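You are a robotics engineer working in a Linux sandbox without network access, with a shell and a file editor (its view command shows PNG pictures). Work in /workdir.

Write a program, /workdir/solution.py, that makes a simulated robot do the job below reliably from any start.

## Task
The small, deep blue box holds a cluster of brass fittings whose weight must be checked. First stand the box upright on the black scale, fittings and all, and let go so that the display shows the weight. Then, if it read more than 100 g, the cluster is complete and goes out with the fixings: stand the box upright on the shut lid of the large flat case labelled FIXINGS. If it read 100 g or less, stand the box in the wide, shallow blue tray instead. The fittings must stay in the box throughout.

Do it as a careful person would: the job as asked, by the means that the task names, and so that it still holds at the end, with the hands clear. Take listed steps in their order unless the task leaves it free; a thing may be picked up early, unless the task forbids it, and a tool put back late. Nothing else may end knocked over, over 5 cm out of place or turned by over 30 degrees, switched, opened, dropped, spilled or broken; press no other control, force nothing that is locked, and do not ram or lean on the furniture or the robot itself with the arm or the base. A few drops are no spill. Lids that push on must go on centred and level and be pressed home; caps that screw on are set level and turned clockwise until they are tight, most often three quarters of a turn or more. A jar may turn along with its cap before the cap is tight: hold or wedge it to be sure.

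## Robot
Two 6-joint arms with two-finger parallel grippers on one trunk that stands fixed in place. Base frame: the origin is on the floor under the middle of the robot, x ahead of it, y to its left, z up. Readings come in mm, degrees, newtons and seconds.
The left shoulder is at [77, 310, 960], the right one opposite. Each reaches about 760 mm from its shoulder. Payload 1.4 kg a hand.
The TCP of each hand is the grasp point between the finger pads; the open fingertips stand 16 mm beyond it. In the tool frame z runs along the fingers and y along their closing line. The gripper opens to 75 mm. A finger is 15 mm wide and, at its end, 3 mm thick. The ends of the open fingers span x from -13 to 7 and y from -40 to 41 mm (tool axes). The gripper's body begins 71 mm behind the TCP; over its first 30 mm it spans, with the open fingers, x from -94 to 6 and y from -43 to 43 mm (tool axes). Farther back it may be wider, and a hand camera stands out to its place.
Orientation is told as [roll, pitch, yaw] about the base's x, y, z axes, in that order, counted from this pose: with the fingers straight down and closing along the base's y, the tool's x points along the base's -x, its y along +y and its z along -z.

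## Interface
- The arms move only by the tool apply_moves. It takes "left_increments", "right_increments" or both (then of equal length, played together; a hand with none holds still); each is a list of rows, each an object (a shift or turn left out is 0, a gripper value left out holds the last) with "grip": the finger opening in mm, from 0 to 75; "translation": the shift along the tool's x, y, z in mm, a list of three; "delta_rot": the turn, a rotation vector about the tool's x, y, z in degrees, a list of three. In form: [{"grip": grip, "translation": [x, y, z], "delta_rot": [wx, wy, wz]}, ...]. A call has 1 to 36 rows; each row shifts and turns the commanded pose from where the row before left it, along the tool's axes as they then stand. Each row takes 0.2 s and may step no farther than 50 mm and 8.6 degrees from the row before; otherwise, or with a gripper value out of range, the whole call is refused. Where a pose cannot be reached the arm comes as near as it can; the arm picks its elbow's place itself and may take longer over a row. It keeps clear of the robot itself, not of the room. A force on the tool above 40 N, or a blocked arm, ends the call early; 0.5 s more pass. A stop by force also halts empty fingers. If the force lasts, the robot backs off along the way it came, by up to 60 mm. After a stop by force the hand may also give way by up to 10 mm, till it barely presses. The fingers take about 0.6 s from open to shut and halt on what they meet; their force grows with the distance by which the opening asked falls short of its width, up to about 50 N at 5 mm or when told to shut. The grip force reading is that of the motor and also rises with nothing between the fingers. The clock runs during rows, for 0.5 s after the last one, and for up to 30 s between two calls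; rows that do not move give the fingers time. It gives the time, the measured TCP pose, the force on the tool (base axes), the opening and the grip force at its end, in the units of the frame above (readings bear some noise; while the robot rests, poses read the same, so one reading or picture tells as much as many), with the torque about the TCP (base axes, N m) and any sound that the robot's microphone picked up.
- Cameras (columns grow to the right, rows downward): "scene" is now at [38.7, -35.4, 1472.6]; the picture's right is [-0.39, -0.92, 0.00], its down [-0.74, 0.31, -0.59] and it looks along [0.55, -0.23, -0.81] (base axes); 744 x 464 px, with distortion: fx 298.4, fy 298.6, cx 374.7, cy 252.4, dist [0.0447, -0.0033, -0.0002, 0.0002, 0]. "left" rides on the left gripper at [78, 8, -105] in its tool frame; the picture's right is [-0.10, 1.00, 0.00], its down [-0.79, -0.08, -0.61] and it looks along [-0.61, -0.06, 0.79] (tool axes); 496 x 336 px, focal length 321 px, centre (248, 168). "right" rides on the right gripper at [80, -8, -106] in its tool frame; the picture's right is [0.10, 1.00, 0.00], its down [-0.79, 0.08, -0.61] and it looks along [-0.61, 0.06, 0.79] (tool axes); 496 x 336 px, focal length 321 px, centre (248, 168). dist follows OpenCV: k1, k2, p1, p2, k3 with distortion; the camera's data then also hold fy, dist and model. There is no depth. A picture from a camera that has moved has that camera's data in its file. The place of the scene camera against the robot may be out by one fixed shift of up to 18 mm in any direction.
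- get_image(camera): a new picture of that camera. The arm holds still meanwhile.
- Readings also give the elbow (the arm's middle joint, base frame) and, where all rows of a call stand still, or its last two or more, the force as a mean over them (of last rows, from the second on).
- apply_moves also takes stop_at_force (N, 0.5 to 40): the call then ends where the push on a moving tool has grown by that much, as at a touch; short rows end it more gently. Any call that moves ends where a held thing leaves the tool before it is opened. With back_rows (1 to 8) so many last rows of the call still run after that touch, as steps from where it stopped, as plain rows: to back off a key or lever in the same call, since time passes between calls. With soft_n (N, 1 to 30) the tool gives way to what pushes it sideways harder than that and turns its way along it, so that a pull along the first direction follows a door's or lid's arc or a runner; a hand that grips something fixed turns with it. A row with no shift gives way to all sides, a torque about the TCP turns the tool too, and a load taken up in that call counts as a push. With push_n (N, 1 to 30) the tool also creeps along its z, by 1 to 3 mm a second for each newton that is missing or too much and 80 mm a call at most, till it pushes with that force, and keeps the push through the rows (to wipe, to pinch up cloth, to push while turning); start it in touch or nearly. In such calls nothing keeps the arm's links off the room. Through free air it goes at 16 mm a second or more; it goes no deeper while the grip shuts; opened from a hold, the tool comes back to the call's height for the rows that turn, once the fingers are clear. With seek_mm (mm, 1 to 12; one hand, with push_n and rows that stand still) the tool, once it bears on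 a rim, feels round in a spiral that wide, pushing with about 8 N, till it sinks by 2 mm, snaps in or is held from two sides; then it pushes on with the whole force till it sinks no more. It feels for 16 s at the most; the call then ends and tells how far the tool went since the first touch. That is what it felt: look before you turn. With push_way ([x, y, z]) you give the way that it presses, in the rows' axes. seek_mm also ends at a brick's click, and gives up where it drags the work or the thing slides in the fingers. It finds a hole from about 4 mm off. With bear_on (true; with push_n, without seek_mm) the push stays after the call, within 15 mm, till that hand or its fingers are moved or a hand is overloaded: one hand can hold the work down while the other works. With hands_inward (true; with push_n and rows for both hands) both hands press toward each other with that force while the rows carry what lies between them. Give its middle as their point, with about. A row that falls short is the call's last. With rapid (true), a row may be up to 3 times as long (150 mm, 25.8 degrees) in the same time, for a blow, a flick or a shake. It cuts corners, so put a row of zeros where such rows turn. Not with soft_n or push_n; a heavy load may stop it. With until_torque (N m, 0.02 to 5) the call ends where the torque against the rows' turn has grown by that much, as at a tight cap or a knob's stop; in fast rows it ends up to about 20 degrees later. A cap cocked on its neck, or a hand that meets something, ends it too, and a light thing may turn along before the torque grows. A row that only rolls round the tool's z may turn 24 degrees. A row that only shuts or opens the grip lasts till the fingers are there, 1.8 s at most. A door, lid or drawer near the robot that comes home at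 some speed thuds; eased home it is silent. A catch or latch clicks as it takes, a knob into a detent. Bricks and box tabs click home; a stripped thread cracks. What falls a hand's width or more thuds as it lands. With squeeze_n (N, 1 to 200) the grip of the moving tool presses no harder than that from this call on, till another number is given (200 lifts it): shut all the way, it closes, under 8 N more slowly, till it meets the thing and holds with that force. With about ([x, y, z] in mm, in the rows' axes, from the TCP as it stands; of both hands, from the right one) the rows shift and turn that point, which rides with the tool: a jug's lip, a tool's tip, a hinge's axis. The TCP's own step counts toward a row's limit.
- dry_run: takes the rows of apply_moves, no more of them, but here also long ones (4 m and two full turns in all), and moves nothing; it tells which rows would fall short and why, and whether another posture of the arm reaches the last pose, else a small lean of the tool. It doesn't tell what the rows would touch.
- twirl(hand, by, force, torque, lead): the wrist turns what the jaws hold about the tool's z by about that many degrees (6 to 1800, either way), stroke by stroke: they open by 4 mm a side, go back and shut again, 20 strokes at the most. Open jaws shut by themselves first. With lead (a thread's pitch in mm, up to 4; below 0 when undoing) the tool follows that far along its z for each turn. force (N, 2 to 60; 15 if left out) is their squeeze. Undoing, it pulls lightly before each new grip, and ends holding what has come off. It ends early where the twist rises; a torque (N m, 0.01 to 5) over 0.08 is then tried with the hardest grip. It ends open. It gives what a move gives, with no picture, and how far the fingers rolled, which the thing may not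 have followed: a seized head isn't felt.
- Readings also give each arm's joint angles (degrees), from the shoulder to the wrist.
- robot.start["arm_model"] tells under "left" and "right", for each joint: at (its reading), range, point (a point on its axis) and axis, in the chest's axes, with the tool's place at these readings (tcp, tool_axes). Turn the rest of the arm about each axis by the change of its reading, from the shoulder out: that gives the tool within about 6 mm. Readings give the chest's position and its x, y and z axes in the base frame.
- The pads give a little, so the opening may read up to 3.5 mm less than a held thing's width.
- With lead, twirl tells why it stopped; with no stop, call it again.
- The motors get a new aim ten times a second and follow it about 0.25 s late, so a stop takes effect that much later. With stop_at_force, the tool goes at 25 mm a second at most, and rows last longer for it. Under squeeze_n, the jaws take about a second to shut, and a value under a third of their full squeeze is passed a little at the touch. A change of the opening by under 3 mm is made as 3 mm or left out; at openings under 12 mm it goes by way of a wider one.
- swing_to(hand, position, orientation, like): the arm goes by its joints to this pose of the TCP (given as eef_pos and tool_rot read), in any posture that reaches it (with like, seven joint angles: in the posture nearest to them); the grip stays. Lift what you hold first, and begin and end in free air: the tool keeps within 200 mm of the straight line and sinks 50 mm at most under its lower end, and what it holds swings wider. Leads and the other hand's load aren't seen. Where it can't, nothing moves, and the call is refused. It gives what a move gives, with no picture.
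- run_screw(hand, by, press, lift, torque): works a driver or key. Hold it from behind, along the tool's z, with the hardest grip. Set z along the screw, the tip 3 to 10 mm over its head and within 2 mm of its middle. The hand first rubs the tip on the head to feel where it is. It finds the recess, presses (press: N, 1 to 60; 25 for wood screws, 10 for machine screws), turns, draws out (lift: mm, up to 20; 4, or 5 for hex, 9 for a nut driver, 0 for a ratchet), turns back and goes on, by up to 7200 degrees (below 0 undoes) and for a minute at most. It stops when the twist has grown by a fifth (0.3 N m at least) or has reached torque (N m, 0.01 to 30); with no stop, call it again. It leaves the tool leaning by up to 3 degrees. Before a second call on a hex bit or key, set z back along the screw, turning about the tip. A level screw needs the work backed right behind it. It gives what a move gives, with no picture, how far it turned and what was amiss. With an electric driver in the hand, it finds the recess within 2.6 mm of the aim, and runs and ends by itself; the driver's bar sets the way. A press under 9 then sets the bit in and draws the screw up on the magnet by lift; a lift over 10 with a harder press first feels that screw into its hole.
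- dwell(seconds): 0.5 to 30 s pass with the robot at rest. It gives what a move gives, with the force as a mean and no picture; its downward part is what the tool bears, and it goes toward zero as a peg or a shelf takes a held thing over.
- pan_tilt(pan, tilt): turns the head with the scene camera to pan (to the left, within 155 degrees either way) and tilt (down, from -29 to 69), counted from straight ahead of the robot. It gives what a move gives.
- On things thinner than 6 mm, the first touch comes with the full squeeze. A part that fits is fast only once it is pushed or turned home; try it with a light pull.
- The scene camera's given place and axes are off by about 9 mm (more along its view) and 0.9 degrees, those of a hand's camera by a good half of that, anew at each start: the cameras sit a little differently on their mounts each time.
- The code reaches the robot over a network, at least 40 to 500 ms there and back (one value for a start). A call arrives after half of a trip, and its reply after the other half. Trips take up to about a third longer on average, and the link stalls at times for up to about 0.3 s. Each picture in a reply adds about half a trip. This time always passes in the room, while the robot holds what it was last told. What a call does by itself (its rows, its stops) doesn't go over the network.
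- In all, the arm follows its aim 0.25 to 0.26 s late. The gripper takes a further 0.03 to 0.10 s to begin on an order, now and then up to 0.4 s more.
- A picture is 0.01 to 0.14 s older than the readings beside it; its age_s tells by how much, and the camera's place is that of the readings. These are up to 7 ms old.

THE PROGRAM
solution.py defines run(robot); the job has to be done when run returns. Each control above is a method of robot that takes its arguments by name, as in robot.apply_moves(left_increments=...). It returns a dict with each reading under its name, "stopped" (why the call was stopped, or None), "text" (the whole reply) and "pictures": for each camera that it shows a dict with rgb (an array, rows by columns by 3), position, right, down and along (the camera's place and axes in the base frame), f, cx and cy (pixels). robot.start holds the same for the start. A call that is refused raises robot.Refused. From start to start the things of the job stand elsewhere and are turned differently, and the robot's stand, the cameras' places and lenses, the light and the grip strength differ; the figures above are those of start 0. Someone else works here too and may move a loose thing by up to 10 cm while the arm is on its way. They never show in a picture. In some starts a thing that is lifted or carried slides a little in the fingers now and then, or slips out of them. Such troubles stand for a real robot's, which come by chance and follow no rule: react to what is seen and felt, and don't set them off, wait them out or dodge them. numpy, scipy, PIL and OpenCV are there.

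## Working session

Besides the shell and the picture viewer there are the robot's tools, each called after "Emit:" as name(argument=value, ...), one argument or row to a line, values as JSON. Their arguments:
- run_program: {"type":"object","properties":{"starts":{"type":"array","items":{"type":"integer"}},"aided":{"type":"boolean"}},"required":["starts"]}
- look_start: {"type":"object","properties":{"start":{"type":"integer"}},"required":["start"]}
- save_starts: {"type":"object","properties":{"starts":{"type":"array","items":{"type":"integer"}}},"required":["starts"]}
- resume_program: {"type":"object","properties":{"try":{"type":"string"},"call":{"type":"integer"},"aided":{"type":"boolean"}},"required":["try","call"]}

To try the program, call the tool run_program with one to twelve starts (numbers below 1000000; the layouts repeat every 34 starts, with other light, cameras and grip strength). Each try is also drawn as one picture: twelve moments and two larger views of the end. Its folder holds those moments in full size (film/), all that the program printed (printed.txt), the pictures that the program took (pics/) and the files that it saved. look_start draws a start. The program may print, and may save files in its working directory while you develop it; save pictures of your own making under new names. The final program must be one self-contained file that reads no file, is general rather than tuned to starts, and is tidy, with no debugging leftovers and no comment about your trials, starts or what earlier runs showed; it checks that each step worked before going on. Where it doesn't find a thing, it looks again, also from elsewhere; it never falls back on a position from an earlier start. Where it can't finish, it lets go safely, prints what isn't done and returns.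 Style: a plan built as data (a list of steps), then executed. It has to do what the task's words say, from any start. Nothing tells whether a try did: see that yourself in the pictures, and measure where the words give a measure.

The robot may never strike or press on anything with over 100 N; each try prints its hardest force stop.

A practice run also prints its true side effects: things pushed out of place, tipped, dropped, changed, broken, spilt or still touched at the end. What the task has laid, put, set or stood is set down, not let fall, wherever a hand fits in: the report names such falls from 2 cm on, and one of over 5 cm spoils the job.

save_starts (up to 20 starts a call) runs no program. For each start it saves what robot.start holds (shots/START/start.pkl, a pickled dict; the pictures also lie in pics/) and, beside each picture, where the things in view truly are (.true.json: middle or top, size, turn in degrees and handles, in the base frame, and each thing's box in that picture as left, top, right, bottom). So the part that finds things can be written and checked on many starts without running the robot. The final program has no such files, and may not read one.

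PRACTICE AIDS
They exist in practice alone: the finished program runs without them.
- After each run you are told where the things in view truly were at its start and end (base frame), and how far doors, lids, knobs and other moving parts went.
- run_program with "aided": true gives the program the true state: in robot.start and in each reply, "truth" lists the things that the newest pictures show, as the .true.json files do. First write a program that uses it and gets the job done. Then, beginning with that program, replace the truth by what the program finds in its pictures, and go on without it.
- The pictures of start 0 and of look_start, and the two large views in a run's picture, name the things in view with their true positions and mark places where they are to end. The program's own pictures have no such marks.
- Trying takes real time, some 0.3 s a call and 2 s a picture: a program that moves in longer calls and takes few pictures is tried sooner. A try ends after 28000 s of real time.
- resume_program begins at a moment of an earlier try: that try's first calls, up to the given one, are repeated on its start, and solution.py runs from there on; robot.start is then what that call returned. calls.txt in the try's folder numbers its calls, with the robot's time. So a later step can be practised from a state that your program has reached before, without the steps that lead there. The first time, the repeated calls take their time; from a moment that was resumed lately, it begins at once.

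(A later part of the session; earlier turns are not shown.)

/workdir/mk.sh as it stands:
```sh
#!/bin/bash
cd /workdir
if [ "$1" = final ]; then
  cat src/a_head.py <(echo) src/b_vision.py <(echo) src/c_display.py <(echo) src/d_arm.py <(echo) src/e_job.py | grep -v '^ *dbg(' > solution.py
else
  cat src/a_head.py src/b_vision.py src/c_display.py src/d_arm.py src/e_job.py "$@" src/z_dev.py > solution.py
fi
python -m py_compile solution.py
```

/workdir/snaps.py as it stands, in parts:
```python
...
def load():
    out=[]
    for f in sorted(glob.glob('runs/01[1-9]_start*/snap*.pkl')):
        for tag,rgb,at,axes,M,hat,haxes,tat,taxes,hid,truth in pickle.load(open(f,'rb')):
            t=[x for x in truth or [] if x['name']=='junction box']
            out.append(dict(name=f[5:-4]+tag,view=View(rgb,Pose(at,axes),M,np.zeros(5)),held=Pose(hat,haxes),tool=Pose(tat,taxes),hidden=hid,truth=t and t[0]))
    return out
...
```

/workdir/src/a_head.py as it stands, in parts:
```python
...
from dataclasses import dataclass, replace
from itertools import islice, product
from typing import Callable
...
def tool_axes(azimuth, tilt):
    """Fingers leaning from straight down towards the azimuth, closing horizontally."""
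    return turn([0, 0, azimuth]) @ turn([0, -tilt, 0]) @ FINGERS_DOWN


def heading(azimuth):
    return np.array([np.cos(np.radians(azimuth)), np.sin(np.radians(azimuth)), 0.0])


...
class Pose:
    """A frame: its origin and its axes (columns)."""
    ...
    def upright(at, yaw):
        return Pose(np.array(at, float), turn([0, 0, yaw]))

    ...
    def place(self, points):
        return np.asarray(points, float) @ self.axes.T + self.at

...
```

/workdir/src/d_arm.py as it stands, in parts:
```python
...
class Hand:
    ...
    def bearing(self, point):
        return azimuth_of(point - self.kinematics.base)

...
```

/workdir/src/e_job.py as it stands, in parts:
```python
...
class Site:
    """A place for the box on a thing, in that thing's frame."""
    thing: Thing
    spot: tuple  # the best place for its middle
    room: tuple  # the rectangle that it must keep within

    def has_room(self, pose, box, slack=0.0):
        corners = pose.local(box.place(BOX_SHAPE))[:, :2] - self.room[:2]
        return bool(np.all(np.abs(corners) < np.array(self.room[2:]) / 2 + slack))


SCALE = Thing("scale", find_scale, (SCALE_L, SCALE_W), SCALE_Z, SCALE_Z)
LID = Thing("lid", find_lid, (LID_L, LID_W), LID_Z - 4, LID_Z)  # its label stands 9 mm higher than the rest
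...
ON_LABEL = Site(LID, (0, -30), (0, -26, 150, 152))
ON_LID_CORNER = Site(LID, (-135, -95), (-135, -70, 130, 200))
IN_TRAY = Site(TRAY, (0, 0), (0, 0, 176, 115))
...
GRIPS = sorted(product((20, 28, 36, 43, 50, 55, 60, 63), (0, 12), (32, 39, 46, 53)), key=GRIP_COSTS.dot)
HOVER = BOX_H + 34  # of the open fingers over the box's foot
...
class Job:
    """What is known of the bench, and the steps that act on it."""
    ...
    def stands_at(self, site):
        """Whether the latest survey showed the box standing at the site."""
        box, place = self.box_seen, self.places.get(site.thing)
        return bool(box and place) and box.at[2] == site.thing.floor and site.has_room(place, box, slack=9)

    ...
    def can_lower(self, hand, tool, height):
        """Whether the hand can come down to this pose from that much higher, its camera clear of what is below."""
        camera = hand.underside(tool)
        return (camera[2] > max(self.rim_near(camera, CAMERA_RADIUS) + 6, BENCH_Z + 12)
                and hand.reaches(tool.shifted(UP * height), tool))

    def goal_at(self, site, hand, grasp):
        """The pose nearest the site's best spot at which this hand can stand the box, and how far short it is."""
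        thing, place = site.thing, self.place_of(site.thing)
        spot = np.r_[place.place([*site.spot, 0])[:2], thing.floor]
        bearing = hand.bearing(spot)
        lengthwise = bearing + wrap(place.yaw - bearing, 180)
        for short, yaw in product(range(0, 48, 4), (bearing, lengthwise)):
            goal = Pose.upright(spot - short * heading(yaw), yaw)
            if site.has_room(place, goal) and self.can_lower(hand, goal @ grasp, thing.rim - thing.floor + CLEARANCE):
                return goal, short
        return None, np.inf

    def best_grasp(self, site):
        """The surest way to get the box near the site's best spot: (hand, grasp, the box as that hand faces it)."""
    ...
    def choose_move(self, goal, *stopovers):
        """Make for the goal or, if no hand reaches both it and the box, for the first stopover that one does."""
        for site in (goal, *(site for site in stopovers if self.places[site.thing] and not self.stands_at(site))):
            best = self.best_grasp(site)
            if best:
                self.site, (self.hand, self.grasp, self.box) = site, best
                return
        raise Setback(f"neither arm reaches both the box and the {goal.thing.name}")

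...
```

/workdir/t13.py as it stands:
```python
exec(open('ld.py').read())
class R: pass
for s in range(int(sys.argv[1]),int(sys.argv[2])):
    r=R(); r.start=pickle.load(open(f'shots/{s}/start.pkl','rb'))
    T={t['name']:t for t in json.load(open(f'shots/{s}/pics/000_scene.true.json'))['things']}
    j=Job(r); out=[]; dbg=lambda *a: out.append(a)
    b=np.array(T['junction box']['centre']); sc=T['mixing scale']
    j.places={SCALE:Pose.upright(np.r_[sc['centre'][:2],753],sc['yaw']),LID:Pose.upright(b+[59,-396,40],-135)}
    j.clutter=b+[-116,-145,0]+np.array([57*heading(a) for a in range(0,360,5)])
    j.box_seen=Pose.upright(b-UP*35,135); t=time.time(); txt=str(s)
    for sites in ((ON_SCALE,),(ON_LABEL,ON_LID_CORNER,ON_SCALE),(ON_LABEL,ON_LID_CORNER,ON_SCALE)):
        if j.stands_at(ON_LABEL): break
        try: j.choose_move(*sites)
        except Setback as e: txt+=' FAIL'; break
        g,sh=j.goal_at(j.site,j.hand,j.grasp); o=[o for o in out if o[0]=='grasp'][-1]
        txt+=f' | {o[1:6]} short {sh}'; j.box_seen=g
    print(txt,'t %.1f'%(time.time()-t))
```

```bash
cd /workdir && cat src/b_vision.py src/c_display.py; cat ld.py tr.py
```

```text
# ---------------------------------------------------------------- finding things

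def balanced(rgb, blur):
    """The picture, smoothed and freed of its colour cast; most of the room is grey."""
    image = cv2.GaussianBlur(rgb.astype(np.float32), (0, 0), blur)
    sample = image[::4, ::4].reshape(-1, 3) + 1
    sample = sample[(sample.min(1) > 25) & (sample.max(1) < 240) & (sample.max(1) < 1.5 * sample.min(1))]
    cast = np.median(sample / sample.mean(1, keepdims=True), axis=0) if len(sample) > 200 else np.ones(3)
    return np.minimum(image / cast, 250 / cast.max()).astype(np.float32)


def blueness(rgb):
    """From 0 (not blue) to 1 (surely blue)."""
    image = balanced(rgb, 0.8)
    red, green, blue = cv2.split(image)
    strength = np.minimum(blue - red, 2.5 * (blue - green)) / (blue + red + 14)
    return np.clip((strength - 0.12) / 0.16, 0, 1)


def hull_of(pixels):
    return pixels[cv2.convexHull(pixels.astype(np.float32), returnPoints=False)[:, 0]]


def along_line(pixels, step, closed=True):
    """Evenly spaced points on a polyline, with their normals (outward on a hull)."""
    start, end = (pixels, np.roll(pixels, -1, 0)) if closed else (pixels[:-1], pixels[1:])
    lengths = np.linalg.norm(end - start, axis=1) + 1e-9
    marks = np.r_[0, np.cumsum(lengths)]
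    stations = np.linspace(0, marks[-1], int(min(marks[-1] / step, 600)) + 3)[1:-1]
    i = np.searchsorted(marks, stations) - 1
    tangents = (end - start)[i] / lengths[i, None]
    return start[i] + tangents * (stations - marks[i])[:, None], np.c_[tangents[:, 1], -tangents[:, 0]]


def outside_hull(pixels, points):
    """Signed distance of points from the convex hull of pixels."""
    hull = hull_of(pixels)
    edges = np.roll(hull, -1, 0) - hull
    normals = np.c_[edges[:, 1], -edges[:, 0]] / (np.linalg.norm(edges, axis=1, keepdims=True) + 1e-9)
    return (points @ normals.T - (hull * normals).sum(1)).max(1)


def filled(size, pixels):
    mask = np.zeros(size, np.uint8)
    cv2.fillConvexPoly(mask, np.round(np.clip(hull_of(pixels), -4000, 4000) * 8).astype(np.int32), 1, shift=3)
    return mask


def edges_near(field, pixels, reach, sign=1, hidden=None):
    """Where the field falls (sign -1: rises) outward across the hull, and how many places were tried."""
    points, normals = along_line(hull_of(pixels), 3)
    offsets = np.arange(-reach - 1, reach + 1.01, 0.5)
    probes = points[:, None] + normals[:, None] * offsets[:, None]
    tried = ((points > 2) & (points < np.array(field.shape[::-1]) - 3)).all(1)
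    if hidden is not None:
        tried &= map_coordinates(hidden, [points[:, 1], points[:, 0]], order=0) == 0
    profile = sign * map_coordinates(field, [probes[..., 1], probes[..., 0]], order=1, mode="nearest")
    fall = profile[:, :-4] - profile[:, 4:]
    found = tried & (fall.max(1) > 7)
    return (points + normals * offsets[2:-2][fall.argmax(1), None])[found], int(tried.sum())


def blue_template(size, body, mouth, border):
    """Weights that favour blue on the walls of an open-topped shape, given in pixels, and none around it."""
    body, mouth = filled(size, body).astype(np.float32), filled(size, mouth).astype(np.float32)
    halo = cv2.dilate(body, cv2.getStructuringElement(cv2.MORPH_ELLIPSE, (2 * int(border) + 1,) * 2)) - body
    walls = body * (1 - 0.8 * mouth)
    return walls / max(walls.sum(), 1) - halo / max(halo.sum(), 1)


def box_likeness(view, blue, pose):
    """How well the blue in a picture matches the box at this pose, up to 1."""
    body, mouth = view.project(pose.place(BOX_SHAPE)), view.project(pose.place(BOX_MOUTH))
    return float((blue * blue_template(blue.shape, body, mouth if sees_mouth(view, pose) else mouth[:3], 16)).sum())


def sees_mouth(view, box):
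    return box.local(view.pose.at)[2] > BOX_H + 5


def match_blue(view, blue, shape, mouth, near, yaws, radius, hidden=None):
    """Best upright place of a blue, open-topped shape within radius (mm) of near: (score, pose)."""
    evidence = (2 * blue - 1) * (1 if hidden is None else 1 - hidden)
    middle = np.array(near, float) + UP * shape[:, 2].max() / 2
    depth = max(view.pose.local(middle)[2], 60.0)
    zoom = min(1.0, 0.5 * depth / view.matrix[0, 0])
    evidence = cv2.resize(evidence.astype(np.float32), None, fx=zoom, fy=zoom, interpolation=cv2.INTER_AREA)
    pixels_per_mm = zoom * view.matrix[0, 0] / depth
    span = int(np.linalg.norm(shape, axis=1).max() * pixels_per_mm * 1.5) + 8
    reach = int(radius * pixels_per_mm) + 2
    centre = view.project(middle)
    corner = np.round((centre + 0.5) * zoom - 0.5) - span
    size = (2 * span + 1, 2 * span + 1)
    window = cv2.warpAffine(evidence, np.c_[np.eye(2), reach - corner], (size[0] + 2 * reach,) * 2)
    best = (-1.0, None, 0.0)
    for yaw in yaws:
        pose = Pose.upright(near, yaw)
        parts = [(view.project(pose.place(part)) + 0.5) * zoom - 0.5 - corner for part in (shape, mouth)]
        template = blue_template(size, *parts, 7 * pixels_per_mm + 1)
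        _, score, _, spot = cv2.minMaxLoc(cv2.matchTemplate(window, template, cv2.TM_CCORR))
        if score / 2 > best[0]:
            best = (score / 2, centre + (np.array(spot) - reach) / zoom, yaw)
    score, pixel, yaw = best
    return score, Pose.upright(np.r_[view.on_level(pixel, middle[2])[0, :2], near[2]], yaw)


def fit_box(view, model, spreads, reaches, hidden=None):
    """Fit the box's outline and mouth to the picture's blue edges.

    model(x) gives the box's pose for parameters x, each of which may stray from 0 by about its spread.
    Returns x and the share of the visible outline that lies on an edge.
    """
    image = balanced(view.rgb, 0.7)
    field = image[..., 2] - image[..., 0]
    x, share = np.zeros(len(spreads)), 0.0
    for reach in reaches:
        outline, tried = edges_near(field, view.project(model(x).place(BOX_SHAPE)), reach, 1, hidden)
        mouth = edges_near(field, view.project(model(x).place(BOX_MOUTH)), reach, -1, hidden)[0]
        if not sees_mouth(view, model(x)):
            mouth = mouth[:0]
        if len(outline) < 12:
            return x, 0.0
        weight, slack = 6 / np.sqrt(len(outline)), max(1.0, reach / 3)

        def misfit(x):
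            pose = model(x)
            gaps = np.r_[outside_hull(view.project(pose.place(BOX_SHAPE)), outline),
                         outside_hull(view.project(pose.place(BOX_MOUTH)), mouth)] / slack
            gaps = np.sign(gaps) * np.sqrt(np.log1p(gaps ** 2))
            gaps[len(outline):] *= 0.3
            return np.r_[weight * gaps, x / spreads]

        x = least_squares(misfit, x, x_scale=spreads, max_nfev=15).x
        share = np.sum(np.abs(outside_hull(view.project(model(x).place(BOX_SHAPE)), outline)) < 2) / tried
    return x, share


def in_work_area(point):
    return WORK_AREA[0] < point[0] < WORK_AREA[1] and WORK_AREA[2] < point[1] < WORK_AREA[3]


def blue_spots(view, blue, z):
    """Places at height z where sizeable blue patches lie."""
    count, _, stats, centres = cv2.connectedComponentsWithStats((blue > 0.5).astype(np.uint8))
    spots = [view.on_level(centres[i], z)[0] for i in range(1, count) if stats[i, cv2.CC_STAT_AREA] > 60]
    return [spot for spot in spots if in_work_area(spot)]


def find_boxes(view, z):
    """Every (quality, pose) at which a head picture shows the box standing upright at height z."""
    blue = blueness(view.rgb)
    for spot in blue_spots(view, blue, z + BOX_H / 2):
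        pose = Pose.upright(np.r_[spot[:2], z], 0)
        for radius in (60, 20):
            score, pose = match_blue(view, blue, BOX_SHAPE, BOX_MOUTH, pose.at, np.arange(0, 180, 10), radius)

        def model(x):
            return Pose.upright(pose.at + [x[0], x[1], 0], pose.yaw + x[2])

        if score > 0.55:
            x, share = fit_box(view, model, np.array([20.0, 20, 20]), (3, 2, 2))
            dbg("head box", z, round(score, 2), round(share, 2), model(x).at, round(model(x).yaw))
            if share > 0.65:
                yield score + share, model(x)


def find_tray(view):
    blue = blueness(view.rgb)
    best = (0.7, None)
    for spot in blue_spots(view, blue, BENCH_Z + TRAY_H / 2):
        pose = Pose.upright(np.r_[spot[:2], BENCH_Z], 0)
        for radius in (100, 20):
            score, pose = match_blue(view, blue, TRAY_SHAPE, TRAY_SHAPE / 100, pose.at, np.arange(0, 180, 4), radius)
        best = max(best, (score, pose), key=lambda found: found[0])
    return best[1]


def find_clutter(view):
    """Points on the top of the yellow things that lie about, such as the roll of tape."""
    red, green, blue = cv2.split(balanced(view.rgb, 1.5))
    yellow = (2 * green - red - blue > 0.24 * (green + 15)) & (red > 0.85 * green)
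    rows, columns = np.nonzero(yellow[::3, ::3])
    return view.on_level(3 * np.c_[np.r_[0, columns], np.r_[0, rows]], CLUTTER_Z)


def match_flat(view, fields, z, rate):
    """Best pose of a flat pattern at height z: (score, pose).

    rate(mean) scores every place at once; mean(name, rect) averages a field over a rectangle of the pattern.
    """
    def search(centre, half, step, yaws):
        grid = np.arange(-half, half + step / 2, step)
        flat = view.flatten(np.dstack(list(fields.values())), Pose.upright(centre, 0), grid, grid)
        middle, size = (len(grid) - 1) / 2, (len(grid),) * 2
        best = (-np.inf, None)
        for yaw in yaws:
            turned = cv2.warpAffine(flat, cv2.getRotationMatrix2D((middle, middle), float(yaw), 1), size)
            layers = dict(zip(fields, cv2.split(turned)))

            def mean(name, rect):
                window = tuple(2 * int(side / step / 2) + 1 for side in rect[2:])
                shift = np.array([[1, 0, -rect[0] / step], [0, 1, -rect[1] / step]])
                return cv2.warpAffine(cv2.blur(layers[name], window), shift, size)

            _, score, _, (column, row) = cv2.minMaxLoc(rate(mean))
            if score > best[0]:
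                best = (score, Pose.upright(Pose.upright(centre, yaw).place([grid[column], grid[row], 0]), yaw))
        return best

    _, rough = search([np.mean(WORK_AREA[:2]), np.mean(WORK_AREA[2:]), z], 750, 6, np.arange(0, 360, 6))
    return search(rough.at, 260, 2, rough.yaw + np.arange(-6, 6.1, 1.5))


def shade_fields(view):
    """Per-pixel cues, judged against the typical brightness of the work area."""
    image = balanced(view.rgb, 0.6)
    grey = image.mean(2)
    area = view.flatten(grey, Pose.upright([0, 0, BENCH_Z], 0), np.arange(400, 900, 10), np.arange(-300, 400, 10))
    shade = np.log((grey + 5) / (np.median(area[area > 0]) + 5)) if area.any() else 0 * grey
    known = 1 - cv2.dilate(blueness(view.rgb), np.ones((3, 3)))
    yellow = (np.minimum(image[..., 0], 1.3 * image[..., 1]) - image[..., 2]) / (image[..., 0] + 15)
    return {"shade": shade, "dark": np.clip(-(shade + 0.65) / 0.3, -1, 1) * known,
            "yellow": np.clip((yellow - 0.45) / 0.2, 0, 1)}


def find_scale(view):
    """The scale's top: a black plate with a pale display at one end and a maker's name at the other."""
    def rate(mean):
        sides = [(s * (SCALE_L / 2 + 12), 0, 14, SCALE_W - 40) for s in (-1, 1)]
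        ends = [(0, s * (SCALE_W / 2 + 12), SCALE_L - 40, 14) for s in (-1, 1)]
        border = sum(mean("dark", rect) for rect in sides + ends) / 4
        plate = mean("dark", (0, 5, SCALE_L - 6, SCALE_W - 70))
        corners = sum(mean("dark", (s * 58, t * 88, 40, 34)) for s in (-1, 1) for t in (-1, 1)) / 4
        return 0.35 * plate + 0.2 * corners - 0.3 * border - 0.15 * mean("dark", DISPLAY)

    score, pose = match_flat(view, shade_fields(view), SCALE_Z, rate)
    dbg("scale", round(score, 2), pose.at, round(pose.yaw))
    return pose if score > 0.66 else None


def find_lid(view):
    """The case's lid: a white, lettered label, a yellow latch and two dark pads."""
    def rate(mean):
        x, y, length, width = LABEL
        paper = mean("shade", (x, y - 20, length - 8, width - 48))
        around = [(x - length / 2 - 10, y, 14, width), (x + length / 2 + 10, y, 14, width),
                  (x, y - width / 2 - 10, length, 14), (x, y + width / 2 + 10, length, 14)]
        label = sum(np.clip(paper - mean("shade", rect), -0.3, 0.3) for rect in around) / 1.2
        pads = sum(np.clip(paper - mean("shade", rect), 0, 1) for rect in LID_PADS) / 2
        return 0.5 * label + 0.35 * mean("yellow", LATCH) + 0.15 * pads

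    score, pose = match_flat(view, shade_fields(view), LID_Z, rate)
    dbg("lid", round(score, 2), pose.at, round(pose.yaw))
    return pose if score > 0.55 else None


def follow(before, pose, size, after):
    """Where a thing seen at pose in one head picture lies in a later one, which may hide half of it; or None."""
    step, reach = 3.0, 50

    def slopes(view, frame, margin):
        xs, ys = (step * np.arange(-n, n + 1) for n in (side / 2 // step + margin for side in size))
        flat = cv2.GaussianBlur(np.log(view.flatten(view.rgb, frame, xs, ys).mean(2, np.float32) + 15), (0, 0), 0.8)
        slope = np.dstack([cv2.Sobel(flat, -1, 1, 0), cv2.Sobel(flat, -1, 0, 1)]) / 8
        return slope / np.sqrt((slope ** 2).sum(2, keepdims=True) + 0.06 ** 2)

    pattern = slopes(before, pose, 3)
    best = (0.25, None)
    for yaw in range(-45, 46, 3):
        frame = Pose.upright(pose.at, pose.yaw + yaw)
        scores = cv2.matchTemplate(slopes(after, frame, 3 + reach), pattern, cv2.TM_CCORR) / (pattern ** 2).sum()
        _, score, _, spot = cv2.minMaxLoc(scores)
        if score > best[0]:
            best = (score, Pose(frame.place([*(step * (np.array(spot) - reach)), 0]), frame.axes))
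        if yaw == 0:
            unmoved = scores[reach, reach]
    dbg("follow", size, round(unmoved, 2), round(best[0], 2), best[1] and (best[1].at - pose.at, round(wrap(best[1].yaw - pose.yaw))))
    return pose if unmoved > 0.85 * best[0] else best[1]


def fingertip_shift(views):
    """How far the hand camera truly sits from its given place, from the open fingers in its pictures.

    The views are in tool axes. Returns the shift and how well the fingers matched (0 to 1).
    """
    directions = []
    for view in views:
        image = cv2.GaussianBlur(np.sqrt(view.rgb.astype(np.float32) + 4), (0, 0), 0.9)
        gx, gy = cv2.Sobel(image, -1, 1, 0) / 8, cv2.Sobel(image, -1, 0, 1) / 8
        xx, xy, yy = (gx * gx).mean(2), (gx * gy).mean(2), (gy * gy).mean(2)
        directions.append(np.array([xx - yy, 2 * xy]) / (xx + yy + 0.015))
    directions = np.mean(directions, axis=0)
    tips = np.array([FINGER[3] * [1, side, 1] for side in (-1, 1)])

    def camera(shift):
        return replace(views[0], pose=views[0].pose.shifted(shift))

    shift = np.zeros(3)
    for reach in (48, 6, 3):
        seen, scores = [], []
        for side in (-1, 1):
            outline = camera(shift).project(FINGER * [1, side, 1])
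            points, normals = along_line(outline, 2, closed=False)
            weights = 1 / (1 + np.linalg.norm(points - outline[3], axis=1) / 40)
            votes = sum(weight * factor * cv2.getRectSubPix(layer, (2 * reach + 1,) * 2, tuple(point))
                        for point, (nx, ny), weight in zip(points, normals, weights / weights.sum())
                        for layer, factor in zip(directions, (nx * nx - ny * ny, 2 * nx * ny)))
            _, score, _, spot = cv2.minMaxLoc(votes)
            seen.append(outline[3] + spot - reach)
            scores.append(score)
        shift = least_squares(lambda s: (camera(s).project(tips) - seen).ravel(), shift).x
    return shift, min(scores)


# ---------------------------------------------------------------- reading the display

GLYPH_ART = """
.:+++:.. ..:++... .:++++.. .:++++.. ...:++:. :++++++. .:++++.. +++++++: .:++++:. .:+++:.. ........
:##+##:. .+###:.. :##+##+. :##+##+. ...+##:. :##++::. .+#+##+. +++++##: :##:+#+. :##+##:. ........
:#+.:#+. :++##:.. +#+.:##. +#:.:#+. ..:###:. :#+..... :#+.:+:. ....:#+. +#+.:##: +#:.:#+. .:::::::
+#:.:##. ..:##:.. .:..:##. ....:#+. .:#++#:. +#+::... +#:..... ....+#:. +#+.:#+. +#:.:##: :###+##+
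+#:..##: ..:##:.. ....+#+. ..::+#:. .+#:+#:. +#####:. +#++#+:. ...:#+.. :+#++#:. +#:.:##: +#+::##+
+#:..##: ..:##:.. ...+##:. ..+##+.. :#+.+#:. +#+:+##: +##++#+. ..:##:.. .+###+:. +##:+##: ##:..+#+
+#:..##: ..:##:.. ..+#+:.. ...:+#+. +#:.+#:. .:..:##: +#+.:##: ..:#+... +#+.:##: .+##+##: ##:..+#+
+#:.:##: ..:##:.. .+#+:... .:..:##: #######+ .....+#: +#:..##: ..+#:... ##:..##: ....:##: ##:..+#+
:#+.:#+. ..:##:.. :##:.... +#:.:##: :+++##+: ++:.:##: +#+.:##: .:##:... +#:.:##: :+:.:#+. ##+.:##+
:##+##:. :++##++: +##++++: +##+##+. ....+#:. +##+##+. :##++#+. .:##:... +##:+#+. :##+##:. +##++##+
.:+##+.. :+++##+: ++++##+: .+###+:. ....++:. .+###+:. .:+##+:. .:++.... .:+##+:. .:###:.. .+##++#+
........ ........ ........ ........ ........ ........ ........ ........ ........ ........ .::..+#:
........ ........ ........ ........ ........ ........ ........ ........ ........ ........ :#+::##:
........ ........ ........ ........ ........ ........ ........ ........ ........ ........ :+####:.
"""
GLYPHS = {sign: np.float32([[".:+#".index(dot) / 3 for dot in line.split()[i]] for line in GLYPH_ART.split("\n")[1:-1]])
          for i, sign in enumerate("0123456789g")}


def display_ink(view, scale):
    """The display, straightened at 2 pixels a mm, as ink from 0 to 1; None unless all of it shows."""
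    length, width = (int(2 * side) for side in DISPLAY[2:])
    grid = np.arange(-70, 70, 0.5)
    frame = Pose(scale.place([*DISPLAY[:2], 0]), scale.axes)
    flat = view.flatten(view.rgb.astype(np.float32), frame, grid, -grid, cv2.INTER_CUBIC)
    paleness = np.minimum(flat[..., 1], 1.3 * flat[..., 0])
    blank = cv2.morphologyEx(paleness, cv2.MORPH_CLOSE, cv2.getStructuringElement(cv2.MORPH_ELLIPSE, (19, 19)))
    template = cv2.GaussianBlur(np.pad(np.ones((width, length), np.float32), 10), (0, 0), 1.5)
    corner = cv2.minMaxLoc(cv2.matchTemplate(blank, template, cv2.TM_CCOEFF))[3]
    warp = np.float32([[1, 0, corner[0]], [0, 1, corner[1]]])
    try:
        for blur in (15, 3):
            likeness, warp = cv2.findTransformECC(template, blank, warp, cv2.MOTION_AFFINE, (3, 60, 1e-4), None, blur)
    except cv2.error:
        return None
    ink = np.clip(1 - paleness / np.maximum(blank, 1), 0, 1)
    ink = cv2.warpAffine(ink, warp, template.shape[::-1], flags=cv2.INTER_LINEAR | cv2.WARP_INVERSE_MAP)
    return np.pad(ink[13:-13, 13:-13], 3) if likeness > 0.85 else None


def read_grams(ink):
    """The centred number before the "g", or None where a digit is in doubt."""
    def likeness(image, pattern):
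        return cv2.matchTemplate(image, pattern, cv2.TM_CCOEFF_NORMED).max()

    readings = []
    for count, blur in product(range(1, 5), (0.8, 1.4, 2.0)):
        glyphs = {sign: cv2.GaussianBlur(cv2.resize(glyph, (16, 28)), (0, 0), blur, borderType=cv2.BORDER_CONSTANT)
                  for sign, glyph in GLYPHS.items()}
        zoom = 16 / min(23.7, 104 / (count + 1.6))
        size = (16 * count + 26 + 28, 28 + 6)
        text = cv2.getRectSubPix(cv2.resize(ink, None, fx=zoom, fy=zoom, interpolation=cv2.INTER_AREA), size,
                                 tuple(np.array(ink.shape[::-1]) * zoom / 2 - 0.5))
        text = cv2.GaussianBlur(text, (0, 0), 0.6)
        ranks = [sorted((likeness(text[:, 12 + 16 * i:32 + 16 * i], glyphs[digit]), digit) for digit in "0123456789")
                 for i in range(count)]
        digits = "".join(rank[-1][1] for rank in ranks)
        gap = np.zeros((28, 9), np.float32)
        whole = likeness(text, np.hstack([gap, *(glyphs[digit] for digit in digits), gap, glyphs["g"], gap]))
        readings.append((whole, min(rank[-1][0] - rank[-2][0] for rank in ranks), int(digits)))
    whole, lead, grams = max(readings)
    return grams if whole > 0.8 and lead > 0.02 else None
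import pickle,glob,json,sys,time
exec(''.join(open(f).read() for f in ('src/a_head.py','src/b_vision.py','src/c_display.py','src/d_arm.py','src/e_job.py')))
np.set_printoptions(precision=2,suppress=True,linewidth=170)
dbg=print
def pics(run,cam='left'):
    log=pickle.load(open(run+'/log.pkl','rb'))
    return log,[(i,r['pictures'][cam]) for i,(n,k,r) in enumerate(log) if n=='get_image' and k['camera']==cam]
import pickle,sys
log=pickle.load(open(sys.argv[1]+'/log.pkl','rb'))
last=None
for i,(n,k,r) in enumerate(log):
    t=[(x['centre'],x.get('yaw'),x.get('tilt')) for x in r.get('truth',[]) if x['name']=='junction box']
    if t and t!=last: print(i,n,t,r.get('left_eef_pos',''))
    last=t or last
```

```bash
cd /workdir && nproc && (python t13.py 0 12 & python t13.py 12 23 & python t13.py 23 34; wait) | sort -n; ls runs
```

```text
2
0 | ((0, 18), 'left', 36, 0, 32) short 0 | ((-135, -95), 'left', 50, 0, 32) short 0 | ((0, -30), 'right', 36, 0, 32) short 0 t 1.0
1 | ((0, 18), 'left', 20, 0, 32) short 0 | ((0, -30), 'left', 50, 12, 32) short 0 t 0.5
2 | ((0, 18), 'left', 50, 0, 32) short 0 | ((0, -30), 'left', 60, 12, 46) short 20 t 0.6
3 | ((0, 18), 'left', 36, 0, 32) short 0 | ((0, -30), 'left', 60, 12, 46) short 20 t 0.8
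4 | ((0, 18), 'left', 50, 0, 32) short 0 | ((0, -30), 'left', 60, 12, 46) short 20 t 0.8
5 | ((0, 18), 'left', 36, 0, 32) short 0 | ((-135, -95), 'left', 63, 12, 53) short 0 | ((0, -30), 'right', 55, 0, 39) short 0 t 1.6
6 | ((0, 18), 'left', 36, 0, 32) short 0 | ((0, -30), 'left', 60, 12, 46) short 20 t 0.8
7 | ((0, 18), 'left', 36, 0, 32) short 0 | ((0, -30), 'left', 60, 12, 46) short 20 t 1.2
8 | ((0, 18), 'left', 28, 0, 32) short 0 | ((0, -30), 'left', 60, 12, 32) short 20 t 1.0
9 | ((0, 18), 'left', 43, 0, 32) short 0 | ((-135, -95), 'left', 60, 12, 32) short 4 | ((0, -30), 'right', 50, 12, 32) short 0 t 0.8
10 | ((0, 18), 'left', 20, 0, 32) short 0 | ((0, -30), 'left', 50, 12, 32) short 0 t 0.3
11 | ((0, 18), 'left', 43, 0, 32) short 0 | ((0, -30), 'left', 60, 12, 32) short 20 t 0.5
12 | ((0, 18), 'left', 36, 0, 32) short 0 | ((0, -30), 'left', 60, 12, 39) short 20 t 0.8
13 | ((0, 18), 'left', 36, 0, 32) short 0 | ((0, -30), 'left', 60, 12, 46) short 20 t 0.8
14 | ((0, 18), 'left', 43, 0, 32) short 0 | ((0, -30), 'left', 60, 12, 46) short 20 t 0.7
15 | ((0, 18), 'left', 28, 0, 32) short 0 | ((0, -30), 'left', 50, 12, 32) short 0 t 0.3
16 | ((0, 18), 'left', 50, 12, 32) short 0 | ((-135, -95), 'left', 63, 12, 46) short 8 | ((0, 18), 'left', 63, 12, 46) short 0 t 1.4
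17 | ((0, 18), 'left', 50, 0, 32) short 0 | ((-135, -95), 'left', 63, 12, 53) short 8 | ((0, 18), 'left', 63, 12, 53) short 0 t 1.3
18 | ((0, 18), 'left', 20, 0, 32) short 0 | ((0, -30), 'left', 60, 12, 39) short 20 t 1.1
19 | ((0, 18), 'left', 43, 0, 32) short 0 | ((-135, -95), 'left', 60, 12, 39) short 0 | ((0, -30), 'right', 43, 0, 32) short 0 t 1.2
20 | ((0, 18), 'left', 28, 0, 32) short 0 | ((0, -30), 'left', 60, 12, 39) short 20 t 0.8
21 | ((0, 18), 'left', 36, 0, 32) short 0 | ((0, -30), 'left', 60, 12, 39) short 20 t 0.5
22 | ((0, 18), 'left', 43, 0, 32) short 0 | ((-135, -95), 'left', 63, 12, 53) short 0 | ((0, -30), 'right', 55, 0, 39) short 0 t 0.9
23 | ((0, 18), 'left', 28, 0, 32) short 0 | ((0, -30), 'left', 60, 12, 39) short 20 t 1.0
24 | ((0, 18), 'left', 36, 0, 32) short 0 | ((0, -30), 'left', 50, 12, 32) short 0 t 0.3
25 | ((0, 18), 'left', 28, 0, 32) short 0 | ((0, -30), 'left', 50, 12, 32) short 0 t 0.3
26 | ((0, 18), 'left', 43, 0, 32) short 0 | ((0, -30), 'left', 50, 12, 32) short 0 t 0.4
27 | ((0, 18), 'left', 43, 0, 32) short 0 | ((0, -30), 'left', 60, 12, 46) short 20 t 0.7
28 | ((0, 18), 'left', 50, 0, 32) short 0 | ((-135, -95), 'left', 63, 12, 46) short 0 | ((0, -30), 'right', 55, 0, 39) short 0 t 1.2
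29 | ((0, 18), 'left', 36, 0, 32) short 0 | ((0, -30), 'left', 50, 12, 32) short 0 t 0.2
30 | ((0, 18), 'left', 36, 0, 32) short 0 | ((0, -30), 'left', 60, 12, 39) short 20 t 1.0
31 | ((0, 18), 'left', 28, 0, 32) short 0 | ((-135, -95), 'left', 60, 12, 46) short 4 | ((0, -30), 'right', 43, 0, 32) short 0 t 1.7
32 | ((0, 18), 'left', 43, 0, 32) short 0 | ((0, -30), 'left', 60, 12, 46) short 20 t 0.8
33 | ((0, 18), 'left', 50, 0, 32) short 0 | ((0, -30), 'left', 60, 12, 39) short 20 t 0.8
002_start1
004_start0
005_start0
005_start10
005_start3
005_start5
006_start0
007_start13
008_start1
008_start5
009_start0
010_start16
010_start17
010_start19
010_start22
010_start28
010_start31
010_start5
010_start9
011_start0
011_start22
011_start56
011_start7
012_start28
012_start9
```

```bash
cd /workdir && ls runs/010_start17 runs/010_start17/film | head -40; python - <<'E'
import json
T=json.load(open('shots/17/pics/000_scene.true.json'))['things']
for t in T: print({k:v for k,v in t.items() if k!='box'})
E
```

```text
runs/010_start17:
calls.txt
dbg.txt
film
film.png
log.pkl
pics
printed.txt
solution.py

runs/010_start17/film:
00_0s.png
01_11s.png
02_26s.png
03_38s.png
04_45s.png
05_70s.png
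06_74s.png
07_88s.png
08_99s.png
09_110s.png
10_130s.png
11_132s.png
{'name': 'junction box', 'centre': [586.0, 135.0, 770.0], 'size': [95.0, 58.0, 70.0], 'yaw': 135.0, 'tilt': 0, 'foot_top_z': [735.0, 805.0]}
{'name': 'mixing scale', 'centre': [721.0, 276.0, 744.0], 'size': [170.0, 220.0, 18.0], 'yaw': -136.0, 'tilt': 0, 'foot_top_z': [735.0, 753.0]}
{'name': 'organizer lid', 'centre': [645.0, -261.0, 799.0], 'handles': [[571.0, -91.0, 804.0]], 'moves': 'turns', 'axis': [0.71, 0.71, 0.0], 'pivot': [764.0, -382.0, 799.0], 'now': -0.0, 'shut_open': [0.0, 110.0]}
{'name': 'abrasive disc', 'centre': [378.0, -103.0, 766.0], 'size': [114.0, 114.0, 3.0], 'yaw': 135.0, 'tilt': 0, 'foot_top_z': [765.0, 768.0]}
{'name': 'abrasive disc carton', 'centre': [361.0, -127.0, 750.0], 'size': [170.0, 160.0, 30.0], 'yaw': -135.0, 'tilt': 0, 'foot_top_z': [735.0, 765.0]}
{'name': 'organizer latch', 'centre': [474.0, -191.0, 794.0], 'handles': [[466.0, -183.0, 776.0]], 'moves': 'turns', 'axis': [0.71, 0.71, 0.0], 'pivot': [482.0, -199.0, 813.0], 'now': -0.0, 'shut_open': [0.0, 70.0]}
{'name': 'masking tape roll', 'centre': [470.0, -11.0, 759.0], 'size': [114.0, 114.0, 48.0], 'yaw': 135.0, 'tilt': 0, 'foot_top_z': [735.0, 783.0]}
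{'name': 'wire nut', 'centre': [513.0, -286.0, 751.0], 'size': [16.0, 16.0, 25.0], 'yaw': -177.0, 'tilt': 0, 'foot_top_z': [739.0, 764.0]}
{'name': 'mixing scale tare button', 'centre': [621.0, 300.0, 754.0], 'handles': [[621.0, 300.0, 755.0]], 'moves': 'slides', 'axis': [0.0, 0.0, -1.0], 'now': -0.0, 'shut_open': [0.0, 2.0]}
{'name': 'corner bracket', 'centre': [569.0, -230.0, 759.0], 'size': [40.0, 30.0, 40.0], 'yaw': 149.0, 'tilt': 0, 'foot_top_z': [739.0, 779.0]}
```

View /workdir/start0/pics/000_scene.png

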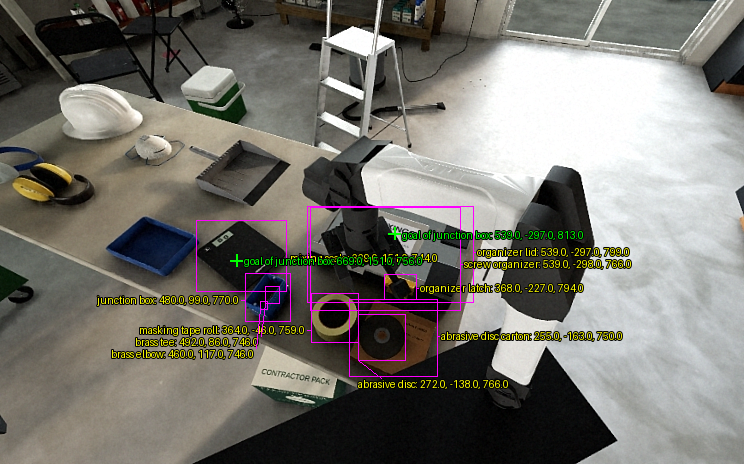

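```bash
cd /workdir && cat > t27.py <<'E'
exec(open('ld.py').read())
class R: pass
for s in map(int,sys.argv[1:]):
    r=R(); r.start=pickle.load(open(f'shots/{s}/start.pkl','rb'))
    T={t['name']:t for t in json.load(open(f'shots/{s}/pics/000_scene.true.json'))['things']}
    j=Job(r); dbg=lambda *a: None
    b=np.array(T['junction box']['centre']); sc=T['mixing scale']
    j.places={SCALE:Pose.upright(np.r_[sc['centre'][:2],753],sc['yaw']),LID:Pose.upright(b+[59,-396,40],-135)}
    j.clutter=b+[-116,-145,0]+np.array([57*heading(a) for a in range(0,360,5)])
    Rr,L=j.hands
    print(s,b)
    for spot in ((-135,-95),(-110,-105),(-110,-80),(-135,-110),(-160,-110)):
        p=np.r_[j.places[LID].place([*spot,0])[:2],806]
        txt=f'{spot} bearing {L.bearing(p):.0f} {Rr.bearing(p):.0f}: '
        for d in (0,10,20,30):
            box=Pose.upright(p,L.bearing(p)+d); res=[]
            for h,H in ((L,50),(Rr,None)):
                ok=None
                for t,bk,ht in GRIPS:
                    g=Pose(np.array([-bk,0.,ht]),tool_axes(0,t))
                    if j.can_lower(h,box@g,H or HOVER-ht): ok=(t,bk,ht); break
                res.append(ok)
            txt+=f' | {d}: {res[0]} {res[1]}'
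        print(txt)
E
python t27.py 17 16 & python t27.py 22 5 > v/o.txt; wait; cat v/o.txt; python - <<'E'
import pickle
s=pickle.load(open('/workdir/shots/17/start.pkl','rb'))
print(s['arm_model']['right']['range'], s['arm_model']['left']['range'])
E
```

```text
17 [586. 135. 770.]
(-135, -95) bearing -33 18:  | 0: None None | 10: None (60, 0, 32) | 20: None (55, 0, 32) | 30: None (50, 0, 32)
(-110, -105) bearing -35 18:  | 0: (63, 0, 32) (60, 0, 32) | 10: (60, 12, 32) (50, 0, 32) | 20: None (50, 0, 32) | 30: None (43, 0, 32)
(-110, -80) bearing -35 16:  | 0: None (63, 0, 32) | 10: None (55, 0, 32) | 20: None (50, 0, 32) | 30: None (50, 0, 32)
(-135, -110) bearing -33 19:  | 0: (63, 0, 32) None | 10: (60, 12, 32) (60, 0, 32) | 20: None (50, 0, 32) | 30: None (50, 0, 32)
(-160, -110) bearing -31 20:  | 0: (63, 12, 32) None | 10: (63, 12, 32) (63, 0, 32) | 20: None (60, 0, 32) | 30: None (55, 0, 32)
16 [586. 135. 770.]
(-135, -95) bearing -33 18:  | 0: None None | 10: None (60, 0, 32) | 20: None (55, 0, 32) | 30: None (50, 0, 32)
(-110, -105) bearing -35 18:  | 0: (63, 0, 32) (60, 0, 32) | 10: (60, 12, 32) (50, 0, 32) | 20: None (50, 0, 32) | 30: None (43, 0, 32)
(-110, -80) bearing -35 16:  | 0: None (63, 0, 32) | 10: None (55, 0, 32) | 20: None (50, 0, 32) | 30: None (50, 0, 32)
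(-135, -110) bearing -33 19:  | 0: (63, 0, 32) None | 10: (60, 12, 32) (60, 0, 32) | 20: None (50, 0, 32) | 30: None (50, 0, 32)
(-160, -110) bearing -31 20:  | 0: (63, 12, 32) None | 10: (63, 12, 32) (63, 0, 32) | 20: None (60, 0, 32) | 30: None (55, 0, 32)
22 [551.  99. 770.]
(-135, -95) bearing -37 16:  | 0: (63, 12, 32) (55, 0, 32) | 10: (63, 12, 32) (50, 0, 32) | 20: None (43, 0, 32) | 30: None (43, 0, 32)
(-110, -105) bearing -39 16:  | 0: (63, 0, 32) (50, 0, 32) | 10: (63, 0, 32) (43, 0, 32) | 20: (63, 12, 32) (36, 0, 32) | 30: None (36, 0, 32)
(-110, -80) bearing -39 14:  | 0: None (50, 0, 32) | 10: None (43, 0, 32) | 20: None (43, 0, 32) | 30: None (36, 0, 32)
(-135, -110) bearing -37 17:  | 0: (63, 0, 32) (55, 0, 32) | 10: (63, 0, 32) (43, 0, 32) | 20: (63, 12, 32) (43, 0, 32) | 30: None (36, 0, 32)
(-160, -110) bearing -35 18:  | 0: (63, 0, 32) (60, 0, 32) | 10: (63, 0, 32) (50, 0, 32) | 20: (63, 12, 32) (50, 0, 32) | 30: None (43, 0, 32)
5 [551.  99. 770.]
(-135, -95) bearing -37 16:  | 0: (63, 12, 32) (55, 0, 32) | 10: (63, 12, 32) (50, 0, 32) | 20: None (43, 0, 32) | 30: None (43, 0, 32)
(-110, -105) bearing -39 16:  | 0: (63, 0, 32) (50, 0, 32) | 10: (63, 0, 32) (43, 0, 32) | 20: (63, 12, 32) (36, 0, 32) | 30: None (36, 0, 32)
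(-110, -80) bearing -39 14:  | 0: None (50, 0, 32) | 10: None (43, 0, 32) | 20: None (43, 0, 32) | 30: None (36, 0, 32)
(-135, -110) bearing -37 17:  | 0: (63, 0, 32) (55, 0, 32) | 10: (63, 0, 32) (50, 0, 32) | 20: (63, 12, 32) (43, 0, 32) | 30: None (36, 0, 32)
(-160, -110) bearing -35 18:  | 0: (63, 0, 32) (60, 0, 32) | 10: (63, 0, 32) (50, 0, 32) | 20: (63, 12, 32) (50, 0, 32) | 30: None (43, 0, 32)
[[-148.0, 173.0], [-88.0, 118.0], [0.0, 0.0], [2.0, 175.0], [-88.0, 88.0], [2.0, 178.0], [-118.0, 118.0]] [[-148.0, 173.0], [-88.0, 118.0], [0.0, 0.0], [2.0, 175.0], [-88.0, 88.0], [2.0, 178.0], [-118.0, 118.0]]
```

```bash
cd /workdir && python - <<'E'
import re
p='src/e_job.py'; s=open(p).read()
s=s.replace('''    room: tuple  # the rectangle that it must keep within

''','''    room: tuple  # the rectangle that it must keep within
    skew: float = 0.0  # how far it is turned towards the other arm, for that one to take it on

''')
s=s.replace("ON_LID_CORNER = Site(LID, (-135, -95), (-135, -70, 130, 200))","ON_LID_CORNER = Site(LID, (-118, -100), (-130, -70, 150, 200), skew=10)")
s=s.replace('''        bearing = hand.bearing(spot)
        lengthwise''','''        bearing = hand.bearing(spot) + site.skew * np.sign(hand.kinematics.base[1])
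        lengthwise''')
s=s.replace('''        for site in (goal, *(site for site in stopovers if self.places[site.thing] and not self.stands_at(site))):
            best = self.best_grasp(site)
''','''        for site in (goal, *takewhile(lambda site: not self.stands_at(site), stopovers)):
            best = self.places[site.thing] and self.best_grasp(site)
''')
s=s.replace("for the first stopover that one does.","for the last stopover on the way there.")
open(p,'w').write(s)
p='src/a_head.py'; s=open(p).read()
s=s.replace("import islice, product","import islice, product, takewhile")
open(p,'w').write(s)
E
(python t13.py 0 17 & python t13.py 17 34; wait) | sort -n | grep -v "12, 32) short 0 t\|short 20 t"; ./mk.sh
```

```text
0 | ((0, 18), 'left', 36, 0, 32) short 0 | ((-118, -100), 'left', 50, 0, 32) short 0 | ((0, -30), 'right', 20, 0, 32) short 0 t 0.6
5 | ((0, 18), 'left', 36, 0, 32) short 0 | ((-118, -100), 'left', 60, 12, 46) short 4 | ((0, -30), 'right', 43, 0, 32) short 0 t 1.0
9 | ((0, 18), 'left', 43, 0, 32) short 0 | ((-118, -100), 'left', 60, 12, 32) short 0 | ((0, -30), 'right', 43, 0, 32) short 0 t 0.6
19 | ((0, 18), 'left', 43, 0, 32) short 0 | ((-118, -100), 'left', 60, 12, 39) short 0 | ((0, -30), 'right', 28, 0, 32) short 0 t 0.8
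22 | ((0, 18), 'left', 43, 0, 32) short 0 | ((-118, -100), 'left', 60, 12, 46) short 4 | ((0, -30), 'right', 43, 0, 32) short 0 t 0.8
28 | ((0, 18), 'left', 50, 0, 32) short 0 | ((-118, -100), 'left', 60, 12, 39) short 4 | ((0, -30), 'right', 43, 0, 32) short 0 t 0.7
31 | ((0, 18), 'left', 28, 0, 32) short 0 | ((-118, -100), 'left', 60, 12, 46) short 0 | ((0, -30), 'right', 28, 0, 32) short 0 t 1.0
```

```bash
cd /workdir && python t13.py 16 18
```

```text
16 | ((0, 18), 'left', 50, 12, 32) short 0 | ((-118, -100), 'left', 63, 12, 46) short 0 | ((0, -30), 'right', 50, 12, 32) short 0 t 0.7
17 | ((0, 18), 'left', 50, 0, 32) short 0 | ((-118, -100), 'left', 63, 12, 53) short 4 | ((0, -30), 'right', 50, 12, 32) short 0 t 0.7
```

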